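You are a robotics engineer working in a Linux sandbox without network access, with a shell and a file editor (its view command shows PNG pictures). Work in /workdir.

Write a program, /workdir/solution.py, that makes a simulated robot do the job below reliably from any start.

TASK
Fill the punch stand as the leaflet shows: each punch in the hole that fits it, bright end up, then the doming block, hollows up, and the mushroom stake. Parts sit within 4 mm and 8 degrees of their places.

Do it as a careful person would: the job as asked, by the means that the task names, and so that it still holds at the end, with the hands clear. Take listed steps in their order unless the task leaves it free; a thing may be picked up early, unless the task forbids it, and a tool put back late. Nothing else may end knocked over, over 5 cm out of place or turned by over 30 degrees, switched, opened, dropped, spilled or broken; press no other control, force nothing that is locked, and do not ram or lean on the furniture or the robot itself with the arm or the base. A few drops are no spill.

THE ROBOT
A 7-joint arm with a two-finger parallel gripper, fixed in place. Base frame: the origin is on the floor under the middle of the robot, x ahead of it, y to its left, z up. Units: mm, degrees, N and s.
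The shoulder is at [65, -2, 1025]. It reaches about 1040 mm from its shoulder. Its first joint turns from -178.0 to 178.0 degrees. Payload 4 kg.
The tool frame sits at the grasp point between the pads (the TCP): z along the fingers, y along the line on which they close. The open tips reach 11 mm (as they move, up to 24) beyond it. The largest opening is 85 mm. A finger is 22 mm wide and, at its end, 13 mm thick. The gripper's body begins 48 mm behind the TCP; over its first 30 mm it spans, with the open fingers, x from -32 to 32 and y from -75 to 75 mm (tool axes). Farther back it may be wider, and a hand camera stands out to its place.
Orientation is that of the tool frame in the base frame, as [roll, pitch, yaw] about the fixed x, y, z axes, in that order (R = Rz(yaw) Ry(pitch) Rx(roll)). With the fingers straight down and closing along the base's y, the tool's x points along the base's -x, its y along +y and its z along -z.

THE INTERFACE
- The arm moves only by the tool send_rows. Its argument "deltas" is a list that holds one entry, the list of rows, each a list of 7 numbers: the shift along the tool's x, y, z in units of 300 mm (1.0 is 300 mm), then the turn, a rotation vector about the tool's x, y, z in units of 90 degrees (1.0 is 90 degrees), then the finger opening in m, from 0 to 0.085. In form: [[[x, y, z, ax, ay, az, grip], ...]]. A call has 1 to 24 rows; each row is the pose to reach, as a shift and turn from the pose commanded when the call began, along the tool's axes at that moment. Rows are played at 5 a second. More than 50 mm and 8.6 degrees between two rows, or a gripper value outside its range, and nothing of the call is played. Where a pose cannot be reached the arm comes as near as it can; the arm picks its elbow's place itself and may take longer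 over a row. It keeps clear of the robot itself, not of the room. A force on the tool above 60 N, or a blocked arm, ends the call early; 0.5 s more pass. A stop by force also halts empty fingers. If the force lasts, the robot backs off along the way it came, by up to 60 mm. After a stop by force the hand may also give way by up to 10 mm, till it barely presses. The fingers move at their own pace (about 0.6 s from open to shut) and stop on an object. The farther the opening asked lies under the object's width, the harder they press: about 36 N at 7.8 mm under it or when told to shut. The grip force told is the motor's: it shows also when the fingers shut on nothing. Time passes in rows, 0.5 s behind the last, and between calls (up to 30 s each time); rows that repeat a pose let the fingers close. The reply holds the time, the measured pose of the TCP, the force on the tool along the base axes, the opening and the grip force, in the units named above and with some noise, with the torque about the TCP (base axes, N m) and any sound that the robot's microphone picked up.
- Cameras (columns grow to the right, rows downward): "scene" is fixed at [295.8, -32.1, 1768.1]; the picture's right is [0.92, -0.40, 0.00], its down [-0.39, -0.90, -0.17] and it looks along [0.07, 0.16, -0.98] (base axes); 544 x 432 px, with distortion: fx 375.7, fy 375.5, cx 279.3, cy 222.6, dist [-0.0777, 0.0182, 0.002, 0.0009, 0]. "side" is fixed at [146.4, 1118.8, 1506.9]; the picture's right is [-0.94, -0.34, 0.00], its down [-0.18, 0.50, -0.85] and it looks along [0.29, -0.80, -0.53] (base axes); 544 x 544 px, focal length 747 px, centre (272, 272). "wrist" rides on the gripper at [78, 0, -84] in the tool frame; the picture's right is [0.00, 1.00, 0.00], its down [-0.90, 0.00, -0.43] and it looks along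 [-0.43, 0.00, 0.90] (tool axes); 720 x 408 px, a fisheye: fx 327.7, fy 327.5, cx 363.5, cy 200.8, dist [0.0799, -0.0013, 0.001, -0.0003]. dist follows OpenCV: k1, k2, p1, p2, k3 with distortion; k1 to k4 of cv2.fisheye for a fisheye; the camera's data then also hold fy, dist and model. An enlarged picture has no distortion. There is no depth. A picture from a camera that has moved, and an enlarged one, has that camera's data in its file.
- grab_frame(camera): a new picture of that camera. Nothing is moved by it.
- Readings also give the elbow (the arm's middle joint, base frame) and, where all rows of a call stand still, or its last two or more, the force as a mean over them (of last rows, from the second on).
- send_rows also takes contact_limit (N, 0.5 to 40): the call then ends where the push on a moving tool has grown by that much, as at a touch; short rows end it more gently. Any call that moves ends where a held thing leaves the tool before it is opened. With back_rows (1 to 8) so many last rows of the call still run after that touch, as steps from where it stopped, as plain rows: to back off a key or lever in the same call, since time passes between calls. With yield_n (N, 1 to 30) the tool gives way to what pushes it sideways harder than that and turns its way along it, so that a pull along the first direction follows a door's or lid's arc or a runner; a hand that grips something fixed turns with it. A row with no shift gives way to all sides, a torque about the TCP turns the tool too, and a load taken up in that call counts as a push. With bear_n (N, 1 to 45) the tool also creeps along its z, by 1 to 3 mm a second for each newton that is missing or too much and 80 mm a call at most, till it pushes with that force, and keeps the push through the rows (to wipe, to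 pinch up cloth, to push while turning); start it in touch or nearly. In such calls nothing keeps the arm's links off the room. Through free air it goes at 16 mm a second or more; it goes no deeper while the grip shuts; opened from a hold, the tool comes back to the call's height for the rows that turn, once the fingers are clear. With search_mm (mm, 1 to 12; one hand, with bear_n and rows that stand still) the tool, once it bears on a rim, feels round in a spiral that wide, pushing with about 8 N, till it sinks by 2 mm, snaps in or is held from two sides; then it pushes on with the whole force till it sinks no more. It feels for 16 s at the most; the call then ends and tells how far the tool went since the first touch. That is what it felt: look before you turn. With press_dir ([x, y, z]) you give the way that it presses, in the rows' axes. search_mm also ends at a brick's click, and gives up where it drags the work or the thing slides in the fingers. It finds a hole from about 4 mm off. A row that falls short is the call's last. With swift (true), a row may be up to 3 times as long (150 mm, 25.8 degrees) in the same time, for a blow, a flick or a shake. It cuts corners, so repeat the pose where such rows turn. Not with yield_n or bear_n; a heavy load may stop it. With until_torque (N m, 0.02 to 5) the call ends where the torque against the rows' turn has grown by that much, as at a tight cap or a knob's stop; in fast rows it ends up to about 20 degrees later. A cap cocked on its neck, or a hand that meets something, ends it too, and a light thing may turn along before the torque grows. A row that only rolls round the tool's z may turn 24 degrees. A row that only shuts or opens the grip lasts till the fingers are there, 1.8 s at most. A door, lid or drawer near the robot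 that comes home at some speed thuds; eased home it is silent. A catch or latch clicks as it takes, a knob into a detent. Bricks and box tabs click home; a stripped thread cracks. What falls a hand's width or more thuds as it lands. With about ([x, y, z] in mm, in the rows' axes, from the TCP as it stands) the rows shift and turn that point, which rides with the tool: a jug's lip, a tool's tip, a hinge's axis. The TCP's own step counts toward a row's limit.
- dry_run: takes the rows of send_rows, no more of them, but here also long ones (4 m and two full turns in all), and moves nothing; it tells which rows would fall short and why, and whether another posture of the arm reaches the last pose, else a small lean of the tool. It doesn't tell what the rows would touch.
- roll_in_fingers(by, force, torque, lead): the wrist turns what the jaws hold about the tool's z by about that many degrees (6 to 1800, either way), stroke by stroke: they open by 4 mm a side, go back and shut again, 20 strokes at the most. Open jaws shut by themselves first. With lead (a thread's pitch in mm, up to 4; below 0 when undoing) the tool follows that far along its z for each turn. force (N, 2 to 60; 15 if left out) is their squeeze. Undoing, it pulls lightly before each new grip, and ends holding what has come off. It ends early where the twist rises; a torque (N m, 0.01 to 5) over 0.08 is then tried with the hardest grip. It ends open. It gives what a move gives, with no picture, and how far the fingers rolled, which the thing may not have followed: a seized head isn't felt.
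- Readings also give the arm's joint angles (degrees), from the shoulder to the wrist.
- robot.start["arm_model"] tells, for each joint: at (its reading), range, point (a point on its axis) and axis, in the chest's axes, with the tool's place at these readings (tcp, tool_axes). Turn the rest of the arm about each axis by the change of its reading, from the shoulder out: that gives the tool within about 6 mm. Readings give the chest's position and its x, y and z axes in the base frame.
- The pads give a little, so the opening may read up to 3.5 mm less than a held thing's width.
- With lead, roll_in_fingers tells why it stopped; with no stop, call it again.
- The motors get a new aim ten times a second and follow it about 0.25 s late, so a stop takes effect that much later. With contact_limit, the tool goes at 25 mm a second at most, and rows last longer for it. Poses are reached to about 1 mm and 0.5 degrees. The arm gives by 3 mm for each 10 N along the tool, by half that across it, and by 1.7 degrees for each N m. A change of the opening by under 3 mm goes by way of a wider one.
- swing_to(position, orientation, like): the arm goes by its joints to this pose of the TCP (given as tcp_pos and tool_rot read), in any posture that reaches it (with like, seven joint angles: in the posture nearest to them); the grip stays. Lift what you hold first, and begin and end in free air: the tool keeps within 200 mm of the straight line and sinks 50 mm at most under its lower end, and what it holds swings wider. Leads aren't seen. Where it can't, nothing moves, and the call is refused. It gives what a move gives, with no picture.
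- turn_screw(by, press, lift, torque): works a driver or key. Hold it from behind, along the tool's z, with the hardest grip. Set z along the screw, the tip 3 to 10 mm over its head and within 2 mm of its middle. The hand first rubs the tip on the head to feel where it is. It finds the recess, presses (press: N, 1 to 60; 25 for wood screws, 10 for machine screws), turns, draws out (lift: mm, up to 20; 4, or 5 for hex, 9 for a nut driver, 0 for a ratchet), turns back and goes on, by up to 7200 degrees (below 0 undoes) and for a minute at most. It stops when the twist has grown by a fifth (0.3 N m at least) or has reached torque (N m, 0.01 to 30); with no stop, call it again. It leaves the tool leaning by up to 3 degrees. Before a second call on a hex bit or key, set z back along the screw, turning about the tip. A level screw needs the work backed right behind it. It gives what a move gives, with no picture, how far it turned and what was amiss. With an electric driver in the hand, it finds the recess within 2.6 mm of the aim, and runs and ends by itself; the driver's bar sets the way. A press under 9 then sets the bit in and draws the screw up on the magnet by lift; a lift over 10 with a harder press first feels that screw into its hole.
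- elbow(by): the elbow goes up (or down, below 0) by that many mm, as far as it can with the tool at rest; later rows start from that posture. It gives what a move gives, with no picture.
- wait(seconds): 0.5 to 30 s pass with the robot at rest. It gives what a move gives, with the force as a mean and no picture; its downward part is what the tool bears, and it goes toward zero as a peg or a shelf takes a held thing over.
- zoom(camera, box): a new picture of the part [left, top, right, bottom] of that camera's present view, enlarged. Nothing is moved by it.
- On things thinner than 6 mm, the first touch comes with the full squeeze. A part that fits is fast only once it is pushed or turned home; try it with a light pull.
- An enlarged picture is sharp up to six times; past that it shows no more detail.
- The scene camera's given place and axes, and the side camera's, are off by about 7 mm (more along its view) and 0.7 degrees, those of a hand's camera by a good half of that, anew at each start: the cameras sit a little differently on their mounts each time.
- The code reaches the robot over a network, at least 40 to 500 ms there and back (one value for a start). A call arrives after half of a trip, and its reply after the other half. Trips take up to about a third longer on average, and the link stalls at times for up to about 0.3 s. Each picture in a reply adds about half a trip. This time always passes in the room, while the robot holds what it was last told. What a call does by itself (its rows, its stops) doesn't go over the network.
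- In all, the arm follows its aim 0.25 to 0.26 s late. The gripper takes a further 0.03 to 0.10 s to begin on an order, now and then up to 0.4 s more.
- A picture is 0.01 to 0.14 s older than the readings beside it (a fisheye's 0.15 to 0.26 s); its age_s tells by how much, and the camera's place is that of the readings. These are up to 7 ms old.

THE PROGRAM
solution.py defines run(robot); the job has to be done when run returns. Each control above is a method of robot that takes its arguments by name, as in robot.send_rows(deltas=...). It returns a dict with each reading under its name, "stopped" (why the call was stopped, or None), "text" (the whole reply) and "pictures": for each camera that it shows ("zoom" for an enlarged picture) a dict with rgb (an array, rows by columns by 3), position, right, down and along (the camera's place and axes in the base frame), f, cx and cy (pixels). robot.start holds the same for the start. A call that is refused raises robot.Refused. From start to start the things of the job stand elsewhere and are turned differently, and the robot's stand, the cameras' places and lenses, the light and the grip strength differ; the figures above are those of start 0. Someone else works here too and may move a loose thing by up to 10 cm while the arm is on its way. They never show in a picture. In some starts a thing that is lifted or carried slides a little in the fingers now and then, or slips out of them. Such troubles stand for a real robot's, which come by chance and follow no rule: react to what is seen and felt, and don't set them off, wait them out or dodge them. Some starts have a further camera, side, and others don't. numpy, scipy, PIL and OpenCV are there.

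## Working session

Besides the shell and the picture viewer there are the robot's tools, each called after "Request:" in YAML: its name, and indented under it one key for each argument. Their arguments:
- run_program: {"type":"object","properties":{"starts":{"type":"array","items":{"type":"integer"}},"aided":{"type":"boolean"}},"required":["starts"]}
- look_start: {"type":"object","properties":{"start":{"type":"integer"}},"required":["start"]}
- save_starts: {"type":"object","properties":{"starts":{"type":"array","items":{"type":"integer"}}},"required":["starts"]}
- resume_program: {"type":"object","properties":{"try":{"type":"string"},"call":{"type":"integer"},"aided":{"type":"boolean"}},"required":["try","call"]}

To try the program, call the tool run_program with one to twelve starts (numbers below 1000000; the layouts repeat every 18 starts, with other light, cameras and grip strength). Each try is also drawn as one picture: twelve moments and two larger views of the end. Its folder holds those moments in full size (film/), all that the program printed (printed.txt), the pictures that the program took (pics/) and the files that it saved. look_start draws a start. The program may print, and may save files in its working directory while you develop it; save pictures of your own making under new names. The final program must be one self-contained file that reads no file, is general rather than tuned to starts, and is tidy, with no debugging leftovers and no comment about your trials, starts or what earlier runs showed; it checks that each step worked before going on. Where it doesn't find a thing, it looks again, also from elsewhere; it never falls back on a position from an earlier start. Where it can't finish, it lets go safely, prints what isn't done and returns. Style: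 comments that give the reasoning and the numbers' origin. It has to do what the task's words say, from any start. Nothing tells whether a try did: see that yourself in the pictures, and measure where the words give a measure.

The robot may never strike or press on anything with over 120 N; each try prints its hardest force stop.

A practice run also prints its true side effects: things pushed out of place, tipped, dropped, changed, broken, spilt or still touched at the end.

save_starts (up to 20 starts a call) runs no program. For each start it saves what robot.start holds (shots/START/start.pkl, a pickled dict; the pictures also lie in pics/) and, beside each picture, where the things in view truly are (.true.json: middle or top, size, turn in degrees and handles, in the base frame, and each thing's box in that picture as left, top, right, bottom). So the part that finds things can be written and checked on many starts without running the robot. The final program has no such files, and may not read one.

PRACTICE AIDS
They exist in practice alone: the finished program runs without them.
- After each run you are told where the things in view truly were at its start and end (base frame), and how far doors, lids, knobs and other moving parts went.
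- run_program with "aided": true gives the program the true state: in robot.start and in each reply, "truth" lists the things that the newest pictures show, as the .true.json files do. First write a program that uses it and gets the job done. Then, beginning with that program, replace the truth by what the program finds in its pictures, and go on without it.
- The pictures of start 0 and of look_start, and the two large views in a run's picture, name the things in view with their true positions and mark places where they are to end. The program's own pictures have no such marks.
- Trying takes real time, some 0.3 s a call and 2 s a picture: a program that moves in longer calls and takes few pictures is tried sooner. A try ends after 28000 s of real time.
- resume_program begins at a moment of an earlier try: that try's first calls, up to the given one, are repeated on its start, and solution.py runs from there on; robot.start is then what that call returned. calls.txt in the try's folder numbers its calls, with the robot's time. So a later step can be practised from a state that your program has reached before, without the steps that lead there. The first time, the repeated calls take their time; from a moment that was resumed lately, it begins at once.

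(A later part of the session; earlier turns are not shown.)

Request:
run_program:
  starts: [18,22]
  aided: true

```text
start 18: the program ran to its end; ended at 3156 s after 1354 calls; force stops 0; side effects: none; picture: runs/008_start18/film.png
truly, at the start (base frame, mm): medium doming punch middle [457.0, 428.0, 767.0], turned -90.0 degrees; narrow liner middle [444.0, 381.0, 763.0], turned 90.0 degrees; broad planisher middle [452.0, 333.0, 763.0], turned -90.0 degrees; tiny doming punch middle [453.0, 284.0, 764.0], turned -90.0 degrees; wide liner middle [452.0, -81.0, 765.0], turned -90.0 degrees; big doming punch middle [439.0, -131.0, 769.0], turned 90.0 degrees; slim planisher middle [450.0, -177.0, 762.0], turned -90.0 degrees; small doming punch middle [439.0, -226.0, 765.0], turned 90.0 degrees; doming block middle [653.0, 399.0, 758.0], turned -82.0 degrees; mushroom stake middle [597.0, -128.0, 791.0], turned -90.0 degrees; punch stand middle [477.0, 102.0, 767.0], turned -90.0 degrees
truly, at the end (base frame, mm): medium doming punch middle [524.0, 77.0, 810.0], turned 2.0 degrees; narrow liner middle [478.0, 192.0, 806.0], turned -90.0 degrees; broad planisher middle [481.0, 27.0, 809.0], turned 90.0 degrees; tiny doming punch middle [524.0, 187.0, 806.0], turned -138.0 degrees; wide liner middle [478.0, 142.0, 809.0], turned -90.0 degrees; big doming punch middle [523.0, 17.0, 813.0], turned -41.0 degrees; slim planisher middle [478.0, 87.0, 806.0], turned -91.0 degrees; small doming punch middle [525.0, 134.0, 808.0], turned -21.0 degrees; doming block middle [428.0, 155.0, 793.0], turned -89.0 degrees; mushroom stake middle [428.0, 47.0, 806.0], turned -90.0 degrees; punch stand middle [477.0, 102.0, 767.0], turned -90.0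 degrees; green work board middle [502.0, 102.0, 749.0], turned -90.0 degrees; leaflet middle [822.0, 91.0, 863.0], turned -90.0 degrees
0 recognise #250 [411.6 191.8 769.5] 12 fits 2 s
2855.2 recognise #252 [601.6 192.3 769.5] 12 fits 2 s
2867.9 recognise #254 [602.2  12.3 769.5] 12 fits 2 s
2900.6 recognise #256 [ 412.7 -168.2  769.5] 12 fits 2 s
2912.5 recognise #258 [411.1 371.8 769.5] 12 fits 2 s
2924.8 recognise #260 [601.1 372.3 769.5] 12 fits 2 s
2938.2 recognise #262 [ 602.7 -167.7  769.5] 12 fits 2 s
2959.2 recognise #264 [262.4 -78.7 769.5] 12 fits 2 s
2977.9 recognise #266 [261.4 281.3 769.5] 12 fits 2 s
3011.8 recognise #268 [ 263.  -258.7  769.5] 12 fits 2 s
3026.2 recognise #270 [260.8 461.3 769.5] 12 fits 2 s
3043.5 recognise #272 [ 413.2 -348.2  769.5] 12 fits 2 s
3057.7 recognise #274 [410.6 551.8 769.5] 12 fits 2 s
3072.4 recognise #276 [600.6 552.3 769.5] 12 fits 2 s
3095.5 recognise #278 [ 603.2 -347.7  769.5] 12 fits 2 s
Could not seat broad planisher: it cannot be found
3121.2 recognise #280 [427.8  47.3 769.5] 45 fits 8 s
          mushroom sta [(74, 0.7, 79), (73, 0.7, 79)] at [427.7  47.7 805.8] board [-74.4 -54.1  61.2] axis [-0. -0.  1.] sure True err [-0.3  0.7 -0.2] tilt 0 yaw -90.0
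3155.8 recognise #282 [477.1 102.1 814.5] 41 fits 5 s
          small doming [(60, 0.86, 36), (60, 0.86, 36)] at [523.7 135.1 807.2] board [21.9 33.  62.6] axis [ 0. -0.  1.] sure True err [-1.3  1.1 -0.8] tilt 0 yaw -21.0
          medium domin [(62, 0.82, 41), (61, 0.82, 40)] at [524.   77.  809.2] board [ 22.  -25.1  64.7] axis [ 0. -0.  1.] sure True err [-0.   0.  -0.8] tilt 0 yaw 2.0
          big doming p [(93, 0.87, 69), (91, 0.88, 66)] at [522.6  18.1 812.4] board [ 20.4 -84.   67.8] axis [ 0. -0.  1.] sure True err [-0.4  1.1 -0.6] tilt 0 yaw -41.0
          narrow liner [(49, 0.8, 38), (48, 0.79, 37)] at [477.9 192.  804.9] board [-23.8  90.1  60.4] axis [-0.  0.  1.] sure True err [-0.1  0.  -1.1] tilt 0 yaw -90.0
          wide liner [(54, 0.83, 33), (53, 0.83, 32)] at [478.1 141.5 808. ] board [-23.7  39.6  63.5] axis [ 0. -0.  1.] sure True err [ 0.1 -0.5 -1. ] tilt 0 yaw -90.0
          slim planish [(52, 0.82, 33), (49, 0.81, 27)] at [477.8  86.2 806.4] board [-24.1 -15.8  61.9] axis [-0.  0.  1.] sure True err [-0.2 -0.8  0.4] tilt 0 yaw -91.0
          doming block [(169, 0.85, 158), (169, 0.85, 157)] at [427.8 154.3 791.8] board [-73.9  52.5  47.3] axis [-0. -0.  1.] sure True err [-0.2 -0.7 -1.2] tilt 0 yaw -89.0
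          mushroom sta [(71, 0.69, 74), (69, 0.68, 73)] NOT FOUND
Not in place: tiny doming punch, broad planisher, mushroom stake
3155.8 end, cpu 444

start 22: the program ran to its end; ended at 1235 s after 626 calls; force stops 0; side effects: none; picture: runs/008_start22/film.png
truly, at the start (base frame, mm): medium doming punch middle [357.0, 628.0, 767.0], turned -90.0 degrees; narrow liner middle [344.0, 581.0, 763.0], turned 90.0 degrees; broad planisher middle [352.0, 533.0, 763.0], turned -90.0 degrees; tiny doming punch middle [353.0, 484.0, 764.0], turned -90.0 degrees; wide liner middle [352.0, 119.0, 765.0], turned -90.0 degrees; big doming punch middle [339.0, 69.0, 769.0], turned 90.0 degrees; slim planisher middle [349.0, 23.0, 762.0], turned -90.0 degrees; small doming punch middle [339.0, -26.0, 765.0], turned 90.0 degrees; doming block middle [555.0, 588.0, 758.0], turned 72.0 degrees; mushroom stake middle [497.0, 72.0, 791.0], turned -90.0 degrees; punch stand middle [377.0, 302.0, 767.0], turned -90.0 degrees; green work board middle [402.0, 302.0, 749.0], turned -90.0 degrees
truly, at the end (base frame, mm): medium doming punch middle [423.0, 278.0, 810.0], turned 62.0 degrees; narrow liner middle [377.0, 393.0, 806.0], turned -89.0 degrees; broad planisher middle [378.0, 227.0, 809.0], turned -90.0 degrees; tiny doming punch middle [424.0, 387.0, 806.0], turned -119.0 degrees; wide liner middle [378.0, 342.0, 809.0], turned -90.0 degrees; big doming punch middle [424.0, 218.0, 813.0], turned -22.0 degrees; slim planisher middle [386.0, 328.0, 798.0], turned -50.0 degrees; small doming punch middle [424.0, 334.0, 808.0], turned 19.0 degrees; doming block middle [328.0, 354.0, 793.0], turned -90.0 degrees; mushroom stake middle [327.0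, 247.0, 806.0], turned -90.0 degrees; punch stand middle [377.0, 302.0, 767.0], turned -90.0 degrees; green work board middle [402.0, 302.0, 749.0], turned -90.0 degrees
 62. ] axis [0. 0. 1.] sure True err [ 0.2 -0.5  0.5] tilt 0 yaw -89.0
          wide liner [(65, 0.87, 35), (65, 0.87, 35)] at [377.3 341.7 808.8] board [-24.4  39.3  64.3] axis [0. 0. 1.] sure True err [-0.7 -0.3 -0.2] tilt 0 yaw -90.0
          broad planis [(62, 0.8, 58), (54, 0.8, 49)] at [377.9 227.9 806.2] board [-24.1 -74.6  61.7] axis [-0. -0.  1.] sure True err [-0.1  0.9 -2.8] tilt 0 yaw -90.0
          doming block [(177, 0.87, 159), (177, 0.87, 159)] at [327.4 354.3 792.4] board [-74.2  52.   48. ] axis [0. 0. 1.] sure True err [-0.6  0.3 -0.6] tilt 0 yaw -90.0
          mushroom sta [(57, 0.64, 68), (56, 0.64, 69)] NOT FOUND
Could not seat slim planisher: the arm cannot take it anywhere from where it is
1206.8 recognise #87 [327.9 246.8 769.4] 15 fits 6 s
          mushroom sta [(70, 0.74, 72), (70, 0.74, 72)] at [327.9 246.9 804.1] board [-74.1 -55.4  59.7] axis [ 0. -0.  1.] sure True err [ 0.9 -0.1 -1.9] tilt 0 yaw -90.0
1234.6 recognise #89 [376.9 302.3 814.4] 72 fits 11 s
          tiny doming  [(64, 0.89, 42), (64, 0.88, 43)] at [424.5 387.5 806.4] board [23.  84.9 62. ] axis [-0. -0.  1.] sure True err [0.5 0.5 0.4] tilt 0 yaw -119.0
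          small doming [(63, 0.87, 36), (62, 0.86, 34)] at [421.7 334.1 807.9] board [20.1 31.5 63.5] axis [0.1 0.  1. ] sure True err [-2.3  0.1 -0.1] tilt 0 yaw 19.0
          medium domin [(61, 0.79, 38), (58, 0.79, 35)] at [421.4 277.9 810. ] board [ 19.6 -24.8  65.6] axis [ 0.1 -0.   1. ] sure True err [-1.6 -0.1  0. ] tilt 0 yaw 62.0
          big doming p [(71, 0.81, 51), (71, 0.81, 51)] at [424.6 217.3 812.9] board [ 22.5 -85.3  68.5] axis [-0.  0.  1.] sure True err [ 0.6 -0.7 -0.1] tilt 0 yaw -22.0
          narrow liner [(56, 0.8, 41), (56, 0.8, 41)] at [377.3 392.7 806.2] board [-24.1  90.3  61.8] axis [0. 0. 1.] sure True err [ 0.3 -0.3  0.2] tilt 0 yaw -89.0
          wide liner [(37, 0.7, 32), (27, 0.64, 13)] at [377.6 343.6 807. ] board [-24.   41.1  62.6] axis [ 0. -0.  1.] sure True err [-0.4  1.6 -2. ] tilt 0 yaw -90.0
          broad planis [(63, 0.8, 62), (45, 0.7, 51)] at [378.2 227.5 808.4] board [-23.8 -75.   63.9] axis [-0. -0.  1.] sure True err [ 0.2  0.5 -0.6] tilt 0 yaw -90.0
          doming block [(163, 0.83, 155), (163, 0.83, 155)] at [327.5 354.6 792.2] board [-74.   52.3  47.7] axis [ 0. -0.  1.] sure True err [-0.5  0.6 -0.8] tilt 0 yaw -90.0
          mushroom sta [(63, 0.67, 78), (63, 0.67, 78)] NOT FOUND
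Not in place: slim planisher, mushroom stake
1234.6 end, cpu 188
```

```bash
cd /workdir; grep -v "recognise.* 12 fits" runs/008_start18/printed.txt | cut -c1-215 | head -130
```

```text
  58.4 bench [477.1 102.1 789.5] mount [ 1.  -1.4  1.8] [-0.3 -0.3  0.1] q [0.92, 0.45, 0.22, 0.26, 0.9, 0.91, 0.81, 0.92, 0.78, 0.78] board [ 24.9  -0.  -45. ] [ 0.  -0.   0.2]
  71.3 recognise #7 [ 446.8 -153.1  764.5] 72 fits 17 s
          small doming [(110, 0.78, 111), (29, 0.5, 48)] at [ 438.7 -226.6  764.7] board [ -64.2 -328.5   20.1] axis [-1.  0.  0.] sure True err [-0.3 -0.6 -0.3] tilt 90 yaw 90.0
          big doming p [(125, 0.79, 122), (9, 0.43, 63)] at [ 439.1 -130.9  767.9] board [ -63.5 -232.8   23.4] axis [-1.  0.  0.] sure True err [ 0.1  0.1 -1.1] tilt 90 yaw 90.0
          wide liner [(142, 0.87, 130), (116, 0.79, 106)] at [452.2 -80.7 764.5] board [ -50.2 -182.6   20. ] axis [ 1. -0. -0.] sure True err [ 0.2  0.3 -0.5] tilt 90 yaw -90.0
          slim planish [(152, 0.94, 131), (121, 0.82, 107)] at [ 449.6 -177.2  761.7] board [ -53.1 -279.1   17.2] axis [ 1. -0.  0.] sure True err [-0.4 -0.2 -0.3] tilt 90 yaw -90.0
 100.5 recognise #9 [447.  356.9 764.5] 36 fits 8 s
          tiny doming  [(112, 0.82, 109), (48, 0.58, 74)] at [452.8 283.7 764.1] board [-48.6 181.8  19.6] axis [ 1. -0. -0.] sure True err [-0.2 -0.3  0.1] tilt 90 yaw -90.0
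          medium domin [(131, 0.83, 121), (21, 0.47, 64)] at [457.2 427.4 766.4] board [-43.7 325.5  21.9] axis [ 1. -0.  0.] sure True err [ 0.2 -0.6 -0.6] tilt 90 yaw -90.0
          narrow liner [(131, 0.9, 115), (78, 0.7, 71)] at [444.4 380.8 763.2] board [-56.7 278.9  18.7] axis [-1.  0.  0.] sure True err [ 0.4 -0.2  0.2] tilt 90 yaw 90.0
          broad planis [(127, 0.81, 116), (70, 0.65, 84)] at [451.7 332.7 763.3] board [-49.6 230.8  18.8] axis [-1.  0.  0.] sure True err [-0.3 -0.3  0.3] tilt 90 yaw -90.0
 125.8 recognise #11 [651.2 398.3 769.5] 78 fits 22 s
          doming block [(233, 0.86, 209), (137, 0.91, 116)] at [653.1 399.1 757.1] board [152.1 296.6  12.6] axis [ 0. -0.  1.] sure True err [ 0.1  0.1 -0.9] tilt 0 yaw -82.0
 162.4 recognise #13 [ 597.6 -127.7  769.5] 14 fits 5 s
          mushroom sta [(91, 0.8, 80), (90, 0.78, 83)] at [ 597.1 -127.8  790.1] board [  94.5 -230.1   45.6] axis [-0. -0.  1.] sure True err [ 0.1  0.2 -0.9] tilt 0 yaw -90.0
 162.4 PLAN tiny doming punch seat (0, 72, False, False) tip [12.6 34.5] cost 0.4 short 6.0 [ 35.  50.  11.  74. -17.  75. -19.] [  62.   65.   11.   83.   52.   81. -146.] 1 s
 178.4   confirm #15 ok 0.87 57 [0.3 0.1 0.7] [ 0.1 -0.6  0. ] err [-0.2 -0.3  0.1] tilt 90 yaw -90.0
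 188.5   lifted w 9.9 of 10 [-0.9 -0.  -0.6] [ 0.  -0.1  0. ]
 202.3   grasp #16 1 q0 0.90 best 0.90 [-0.2 -0.3  0.2] [-0.1  0.7 -0.5] w 9.9 err [ 0.1 -0.2 -0.2] t -> err [-0.2 -0.3 -0.1] tilt 1 yaw -137.0
 202.3   stand ok 0.89 151 [-0.5 -0.7  0. ]
 208.6   lowered True short 6.0 left [-0.2  0.4  6.8] F [-3.0, 1.3, 1.4]
 214.9   confirm #17 ok 0.96 49 [ 0.5 -0.5  0.2] [ 0.   0.3 -0. ] err [ 0.3  0.3 -0. ] tilt 0 yaw -138.0
 214.9 PLAN small doming punch seat (0, 68, False, False) tip [ 8.9 34.2] cost 0.7 short 10.0 [-31.  27.  17. 127. 114. -25. 105.] [-20.  56.   3. 107. 107. -75. -18.] 1 s
 240.4   confirm #18 ok 0.94 71 [-0.2 -1.   0.1] [ 0.1  0.1 -0. ] err [-0.3 -0.6 -0.3] tilt 90 yaw 90.0
 252.9   lifted w 13.0 of 13 [ 0.1  0.  -0. ] [0. 0. 0.]
 266.9   grasp #19 1 q0 0.87 best 0.87 [ 0.7 -0.6  0.4] [-0.   0.3 -0.4] w 13.0 err [0.3 0.7 0.3] tilt -> err [ 0.8  0.  -0.2] tilt 0 yaw -21.0
 266.9   stand ok 0.89 82 [ 0.4 -0.3 -0. ]
 271.8   lowered True short 10.0 left [0.7 0.1 9.9] F [0.0, 0.1, -0.4]
 278.1   confirm #20 ok 0.96 50 [ 0.3 -0.9 -0. ] [0.1 0.8 0. ] err [-0.8  0.  -0.5] tilt 0 yaw -21.0
 278.1 PLAN medium doming punch seat (0, 72, False, False) tip [ 9.6 34.5] cost 0.6 short 6.0 [ 51.  62.  30.  49. 144. -90. 154.] [-20.  60.  14. 101. 107. -89. -15.] 1 s
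 297.3   confirm #21 ok 0.85 67 [ 0.2 -0.2  0.1] [ 0.   0.3 -0. ] err [ 0.2 -0.6 -0.6] tilt 90 yaw -90.0
 308.5   lifted w 15.6 of 16 [-0.3  0.  -0.1] [ 0.  -0.1  0. ]
 327.0   grasp #22 1 q0 0.89 best 0.89 [ 2.6 -0.6 -1.5] [-0.   1.9 -0.2] w 15.6 err [ 0.1 -0.8  2.6] t -> err [ 0.9 -0.2 -0.7] tilt 1 yaw 1.0
 327.0   stand ok 0.9 132 [ 0.4 -0.2 -0. ]
 332.1   lowered True short 4.0 left [0.2 0.3 4.1] F [-0.2, 0.1, -1.4]
 338.6   confirm #23 ok 0.94 57 [ 0.7 -0.3 -0. ] [-0.   1.1 -0. ] err [ 0.2 -0.1 -0.5] tilt 0 yaw 2.0
 338.6 PLAN big doming punch seat (0, 72, False, False) tip [12.6 40.5] cost 0.0 short 0.0 [ -1.  24.  33. 133. 113. -24.  91.] [-34.  56.   7. 115.  99. -79.  -8.] 1 s
 353.6   confirm #24 ok 0.93 87 [-0.6 -0.6  0.6] [ 0.2 -0.   0. ] err [ 0.1  0.1 -1.1] tilt 90 yaw 90.0
 363.7   lifted w 19.6 of 20 [-0.4  0.  -0.5] [-0.   0.2  0. ]
 377.1   grasp #25 1 q0 0.87 best 0.87 [ 0.2 -1.   1.2] [-0.1  0.2 -0.1] w 19.6 err [ 0.7  1.2 -0.5] t -> err [ 1.  -0.3 -0.4] tilt 0 yaw -41.0
 377.1   stand ok 0.91 134 [ 0.4 -0.2 -0. ]
 385.3   lowered True short 0.0 left [-0.1 -0.3  0.3] F [1.1, 0.4, 3.5]
 392.6   confirm #26 ok 0.9 62 [0.2 0.  0.1] [ 0.1 -0.3 -0. ] err [ 1.2 -0.4 -0.5] tilt 0 yaw -41.0
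 392.6 PLAN narrow liner seat (0, 35, False, False) tip [ 1.  30.3] cost 0.8 short 6.0 [ 73.  50.  -8. 119.  96.  59.  12.] [  28.   28.  -15.  133.  105.   30. -140.] 1 s
 412.2   confirm #27 ok 0.96 27 [ 0.1 -0.7  0.1] [ 0.1 -0.2  0.4] err [ 0.4 -0.2  0.2] tilt 90 yaw 90.0
 424.6   lifted w 8.4 of 9 [-0.6  0.  -0.4] [ 0.   0.3 -0. ]
 440.8   grasp #28 84 q0 0.09 best 0.41 [0. 0. 0.] [-0. -0. -0.] w 8.4 err [-0.3  0.2 -0.2] t -> err [-0.3  0.2 -0.2] tilt 0 yaw -90.0
 440.8   stand ok 0.92 122 [ 0.  -0.6  0. ]
 445.9   lowered True short 6.0 left [0.7 0.3 6.3] F [0.3, -0.8, -0.4]
 452.2   confirm #29 ok 0.84 16 [ 0.1 -0.7 -0. ] [ 0.1 -0.   0.2] err [-0.9  0.4  0. ] tilt 0 yaw -90.0
 452.2 PLAN wide liner REST (0, 90, False, 30) tip [ 8. 41.] cost 0.0 short 0.0 [ -5.  28.  10. 113.  -8.  40.  20.] [ 48.  49.   0.  76.  -0.  54. 132.] 5 s
 473.4   confirm #30 ok 0.98 90 [ 0.3 -0.6  0. ] [ 0.2 -0.6  0.3] err [ 0.2  0.3 -0.5] tilt 90 yaw -90.0
 482.5   lifted w 12.8 of 13 [-0.  -0.   0.1] [ 0.   0.2 -0. ]
 496.5   grasp #31 1 q0 0.90 best 0.90 [ 0.5 -0.4 -1.2] [-0.1 -0.  -0.2] w 12.8 err [-0.2  0.2  0.9] t -> err [ 0.3  0.7 -0.3] tilt 90 yaw 90.0
 496.5 REPLAN wide liner REST (0, 90, False, 30) tip [ 6.9 41.6] cost 0.0 short 2.0 [ 46.  50.  -3.  76.   3.  55. 130.] [ 28.  55.  -3.  67.   2.  58. 105.] 2 s
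 504.8   grasp #32 1 q0 0.90 best 0.90 [ 0.1 -0.2 -0.3] [-0.   0.1  0.2] w 12.8 err [ 0.5  0.2 -0.9] t -> err [ 0.7  0.2 -1.3] tilt 89 yaw 45.0
 507.9   lowered True short 2.0 left [-0.8  0.1  1.4] F [0.4, 0.4, -1.1]
 523.2 recognise #33 [591.3 302.3 769.5] 1 fits 0 s
          wide liner [(116, 0.81, 88)] at [590.5 302.3 751.2] board [ 89.1 200.    6.7] axis [-0.7  0.7 -0. ] sure True err [0.5 0.3 0.2] tilt 90 yaw 45.0
 523.2 PLAN wide liner seat (0, 24, True, False) tip [-6.  34.5] cost 2.8 short 0.0 [  58.   74.  -10.   64.   70.   89. -143.] [  2.  26. -33. 128.  74.  26.  83.] 1 s
 543.6   confirm #35 ok 0.93 79 [-0.3  0.7  0.2] [-0.  -0.2  0.3] err [0.5 0.3 0.2] tilt 90 yaw 45.0
 552.5   lifted w 13.0 of 13 [-0.1  0.  -0.2] [0. 0. 0.]
 554.8   ! Slip swing_to it slipped out of the fingers since 552.5 [582.0, 310.9, 920.9] [  58.   62.   -2.   70.   69.   89. -143.] [  57.   62.   -3.   70.   70.   90. -143.] [581.9893468951964, 310.4524791022184,
wide liner: it slipped out of the fingers
          wide liner [(116, 0.83, 83), (95, 0.78, 81)] at [601.2 307.7 751.3] board [ 99.9 205.4   6.8] axis [-0.7  0.7 -0. ] sure True err [ 0.2 -0.3  0.3] tilt 90 yaw 42.0
 572.1 PLAN wide liner seat (0, 24, True, False) tip [-6.  34.5] cost 2.8 short 0.0 [  56.   78.  -15.   54.   72.   95. -138.] [  2.  26. -33. 128.  74.  26.  83.] 1 s
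 586.5   confirm #38 ok 0.93 79 [-0.4  0.4  0.1] [ 0.1 -0.2 -0. ] err [ 0.2 -0.3  0.3] tilt 90 yaw 42.0
 595.4   lifted w 13.1 of 13 [ 0.5  0.  -0. ] [0.  0.1 0. ]
 618.6   grasp #39 1 q0 0.90 best 0.90 [-0.3 -0.2 -1.3] [-0.  -0.   0.3] w 13.1 err [-0.3 -0.1  1. ] t -> err [-0.   0.2 -0.3] tilt 0 yaw -90.0
 618.6   stand ok 0.73 127 [-0.1  0.1 -0. ]
 624.2   stop send_rows stopped in row 15: the force on the tool changed by as much as was asked; the commanded pose now lies on the r [460.9, 141.8, 821.5] F [0.1, -0.3, 0.3] 
 624.2   lowered True short 0.0 left [0.9 0.1 0.1] F [0.1, -0.3, 0.3]
 630.7   confirm #40 ok 0.87 52 [0.4 0.1 0.1] [-0.1  0.2  0.1] err [-0.9 -0.2 -0.5] tilt 0 yaw -90.0
 630.7 PLAN slim planisher REST (0, 90, False, 30) tip [13. 41.] cost 0.0 short 0.0 [-15.  31.  11. 109.  -5.  39.  27.] [ 48.  50.   0.  77.  -0.  53. 132.] 4 s
 646.9   confirm #41 ok 0.99 88 [ 1.2 -0.4 -0.3] [ 0.1 -0.1  0.6] err [-0.4 -0.2 -0.3] tilt 90 yaw -90.0
 655.8   lifted w 16.1 of 16 [-0.   0.  -0.2] [0.  0.1 0. ]
 672.0   grasp #42 1 q0 0.87 best 0.87 [-0.3 -0.3 -0.9] [-0.1 -0.4 -0.2] w 16.1 err [ 0.3 -0.4  0.8] t -> err [-0.1 -0.  -0.1] tilt 90 yaw 90.0
 676.5   stop send_rows stopped in row 10: the force on the tool changed by as much as was asked; the commanded pose now lies on the r [444.9, 426.8, 778.9] F [0.6, -0.5, 1.5] 
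 676.5   lowered True short 0.0 left [-0.1 -0.2  4.5] F [0.6, -0.5, 1.5]
 691.5 recognise #43 [443.2 427.3 769.5] 1 fits 0 s
          slim planish [(134, 0.88, 121)] at [443.7 427.2 764.3] board [-57.2 325.4  19.8] axis [-1. -0.  0.] sure True err [ 0.7  0.2 -0.7] tilt 90 yaw 90.0
 691.5 PLAN slim planisher seat (0, 26, True, False) tip [-3.9 26.8] cost 3.8 short 8.0 [ 78.  61. -10. 102. -93. -73.  32.] [ -22.   33.  -55.  133.  -87.  -36. -107.] 1 s
 709.0   confirm #45 ok 0.91 74 [-0.5  0.8  0.5] [-0.2 -0.4  0.5] err [ 0.7  0.2 -0.7] tilt 90 yaw 90.0
 721.7   lifted w 16.1 of 16 [ 0.5  0.  -0.7] [0.  0.1 0. ]
 738.0   grasp #46 1 q0 0.90 best 0.90 [-0.8 -0.2  0.2] [ 0.1 -0.   0. ] w 16.1 err [0.7 0.3 0.2] tilt -> err [-0.1  0.6  0.1] tilt 0 yaw -89.0
 738.0   stand ok 0.72 128 [-0.2  0.5 -0. ]
 743.1   lowered True short 6.0 left [ 0.3 -0.5  6. ] F [1.0, 0.1, 0.2]
 749.4   confirm #47 ok 0.87 49 [ 0.5 -0.4 -0.2] [ 0.  -0.1  0.1] err [-1.   0.5  0. ] tilt 0 yaw -91.0
 749.4 PLAN broad planisher seat (0, 26, True, False) tip [ 0.1 36.8] cost 1.5 short 0.0 [ 72.  57. -13. 126. -79. -73.  -0.] [-29.  26. -45. 134. -88. -21. -95.] 1 s
 763.2   confirm #48 ok 0.86 75 [-0.5  0.3  1. ] [-0.  -0.2 -0.2] err [-0.3 -0.3  0.3] tilt 90 yaw -90.0
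 773.3   lifted w 22.0 of 22 [ 0.7  0.  -0.2] [0.  0.2 0. ]
 786.4   grasp #49 84 q0 0.71 best 0.73 [-0.6 -0.1 -0.3] [ 0.1  0.6 -0.2] w 22.0 err [ 0.5 -0.3  0.4] t -> err [ 0.2 -0.1 -0. ] tilt 179 yaw 90.0
 786.4   stand ok 0.81 90 [-0.1  0.5 -0. ]
 793.6   stop send_rows stopped in row 16: the force on the tool changed by as much as was asked; the commanded pose now lies on the r [467.5, 26.7, 822.7] F [0.0, 1.0, 1.7] 
 793.6   lowered True short 0.0 left [ 1.4 -0.1  0.2] F [0.0, 1.0, 1.7]
 799.9   confirm #50 NO 0.67 33 [ 1.6 -0.   0.4] [0.3 0.8 0.4] err [-4.  -0.2 -0.4] tilt 174 yaw 90.0
 819.9 recognise #51 [477.   26.8 769.5] 14 fits 2 s
          broad planis [(16, 0.83, 0), (0, 0.0, 0)] NOT FOUND
 831.5 recognise #53 [412.2  11.8 769.5] 14 fits 3 s
          broad planis [(35, 0.62, 45), (35, 0.62, 45)] NOT FOUND
 845.8 recognise #55 [602.2  12.3 769.5] 14 fits 3 s
          broad planis [(43, 0.54, 64), (30, 0.49, 64)] NOT FOUND
          broad planis [(9, 0.43, 54), (9, 0.43, 44)] NOT FOUND
          broad planis [(17, 0.47, 50), (16, 0.46, 53)] NOT FOUND
          broad planis [(15, 0.44, 74), (7, 0.42, 66)] NOT FOUND
 937.9 recognise #63 [ 602.7 -167.7  769.5] 11 fits 3 s
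          broad planis [(-9, 0.36, 15), (-11, 0.36, 19)] NOT FOUND
          broad planis [(-38, 0.01, 0), (-41, 0.01, 0)] NOT FOUND
          broad planis [(-16, 0.12, 0), (-38, 0.1, 5)] NOT FOUND
          broad planis [(0, 0.4, 8), (-5, 0.38, 15)] NOT FOUND
          broad planis [(-28, 0.02, 1), (-57, 0.05, 1)] NOT FOUND
          broad planis [(-17, 0.34, 31), (-21, 0.13, 4)] NOT FOUND
          broad planis [(-12, 0.01, 0), (-13, 0.01, 0)] NOT FOUND
          broad planis [(-4, 0.39, 52), (-8, 0.36, 17)] NOT FOUND
          broad planis [(-27, 0.13, 6), (-42, 0.15, 10)] NOT FOUND
          broad planis [(55, 0.57, 65), (31, 0.49, 49)] NOT FOUND
          broad planis [(-11, 0.33, 4), (-13, 0.01, 0)] NOT FOUND
Could not seat broad planisher: it cannot be found
1160.3 recognise #85 [477.1 102.1 814.5] 50 fits 7 s
          tiny doming  [(37, 0.77, 36), (37, 0.77, 36)] at [524.6 187.6 802.9] board [23.  85.5 58.4] axis [0. 0. 1.] sure True err [ 0.6  0.6 -3.1] tilt 0 yaw -138.0
          small doming [(46, 0.8, 35), (45, 0.79, 34)] at [524.5 134.2 807.3] board [22.7 32.1 62.8] axis [0. 0. 1.] sure True err [-0.5  0.2 -0.7] tilt 0 yaw -21.0
          medium domin [(53, 0.77, 37), (53, 0.76, 37)] at [524.2  78.8 809.6] board [ 22.3 -23.3  65.1] axis [-0. -0.  1.] sure True err [ 0.2  1.8 -0.4] tilt 0 yaw 2.0
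          big doming p [(85, 0.87, 61), (81, 0.86, 61)] at [523.3  17.5 812.7] board [ 21.1 -84.6  68.2] axis [ 0. -0.  1.] sure True err [ 0.3  0.5 -0.3] tilt 0 yaw -41.0
          narrow liner [(44, 0.76, 40), (44, 0.76, 40)] at [477.9 192.4 805.9] board [-23.8  90.4  61.4] axis [-0.  0.  1.] sure True err [-0.1  0.4 -0.1] tilt 0 yaw -90.0
          wide liner [(42, 0.77, 20), (42, 0.77, 20)] at [477.6 141.1 808.1] board [-24.2  39.1  63.6] axis [0. 0. 1.] sure True err [-0.4 -0.9 -0.9] tilt 0 yaw -90.0
          slim planish [(52, 0.86, 22), (52, 0.86, 22)] at [477.4  86.5 806.8] board [-24.5 -15.4  62.3] axis [0. 0. 1.] sure True err [-0.6 -0.5  0.8] tilt 0 yaw -91.0
Could not seat tiny doming punch: the arm cannot take it anywhere from where it is
1193.0 recognise #87 [501.9 102.  769.5] 13 fits 3 s
1214.0 recognise #89 [412.2  11.8 769.5] 13 fits 2 s
Could not seat broad planisher: it cannot be found
```

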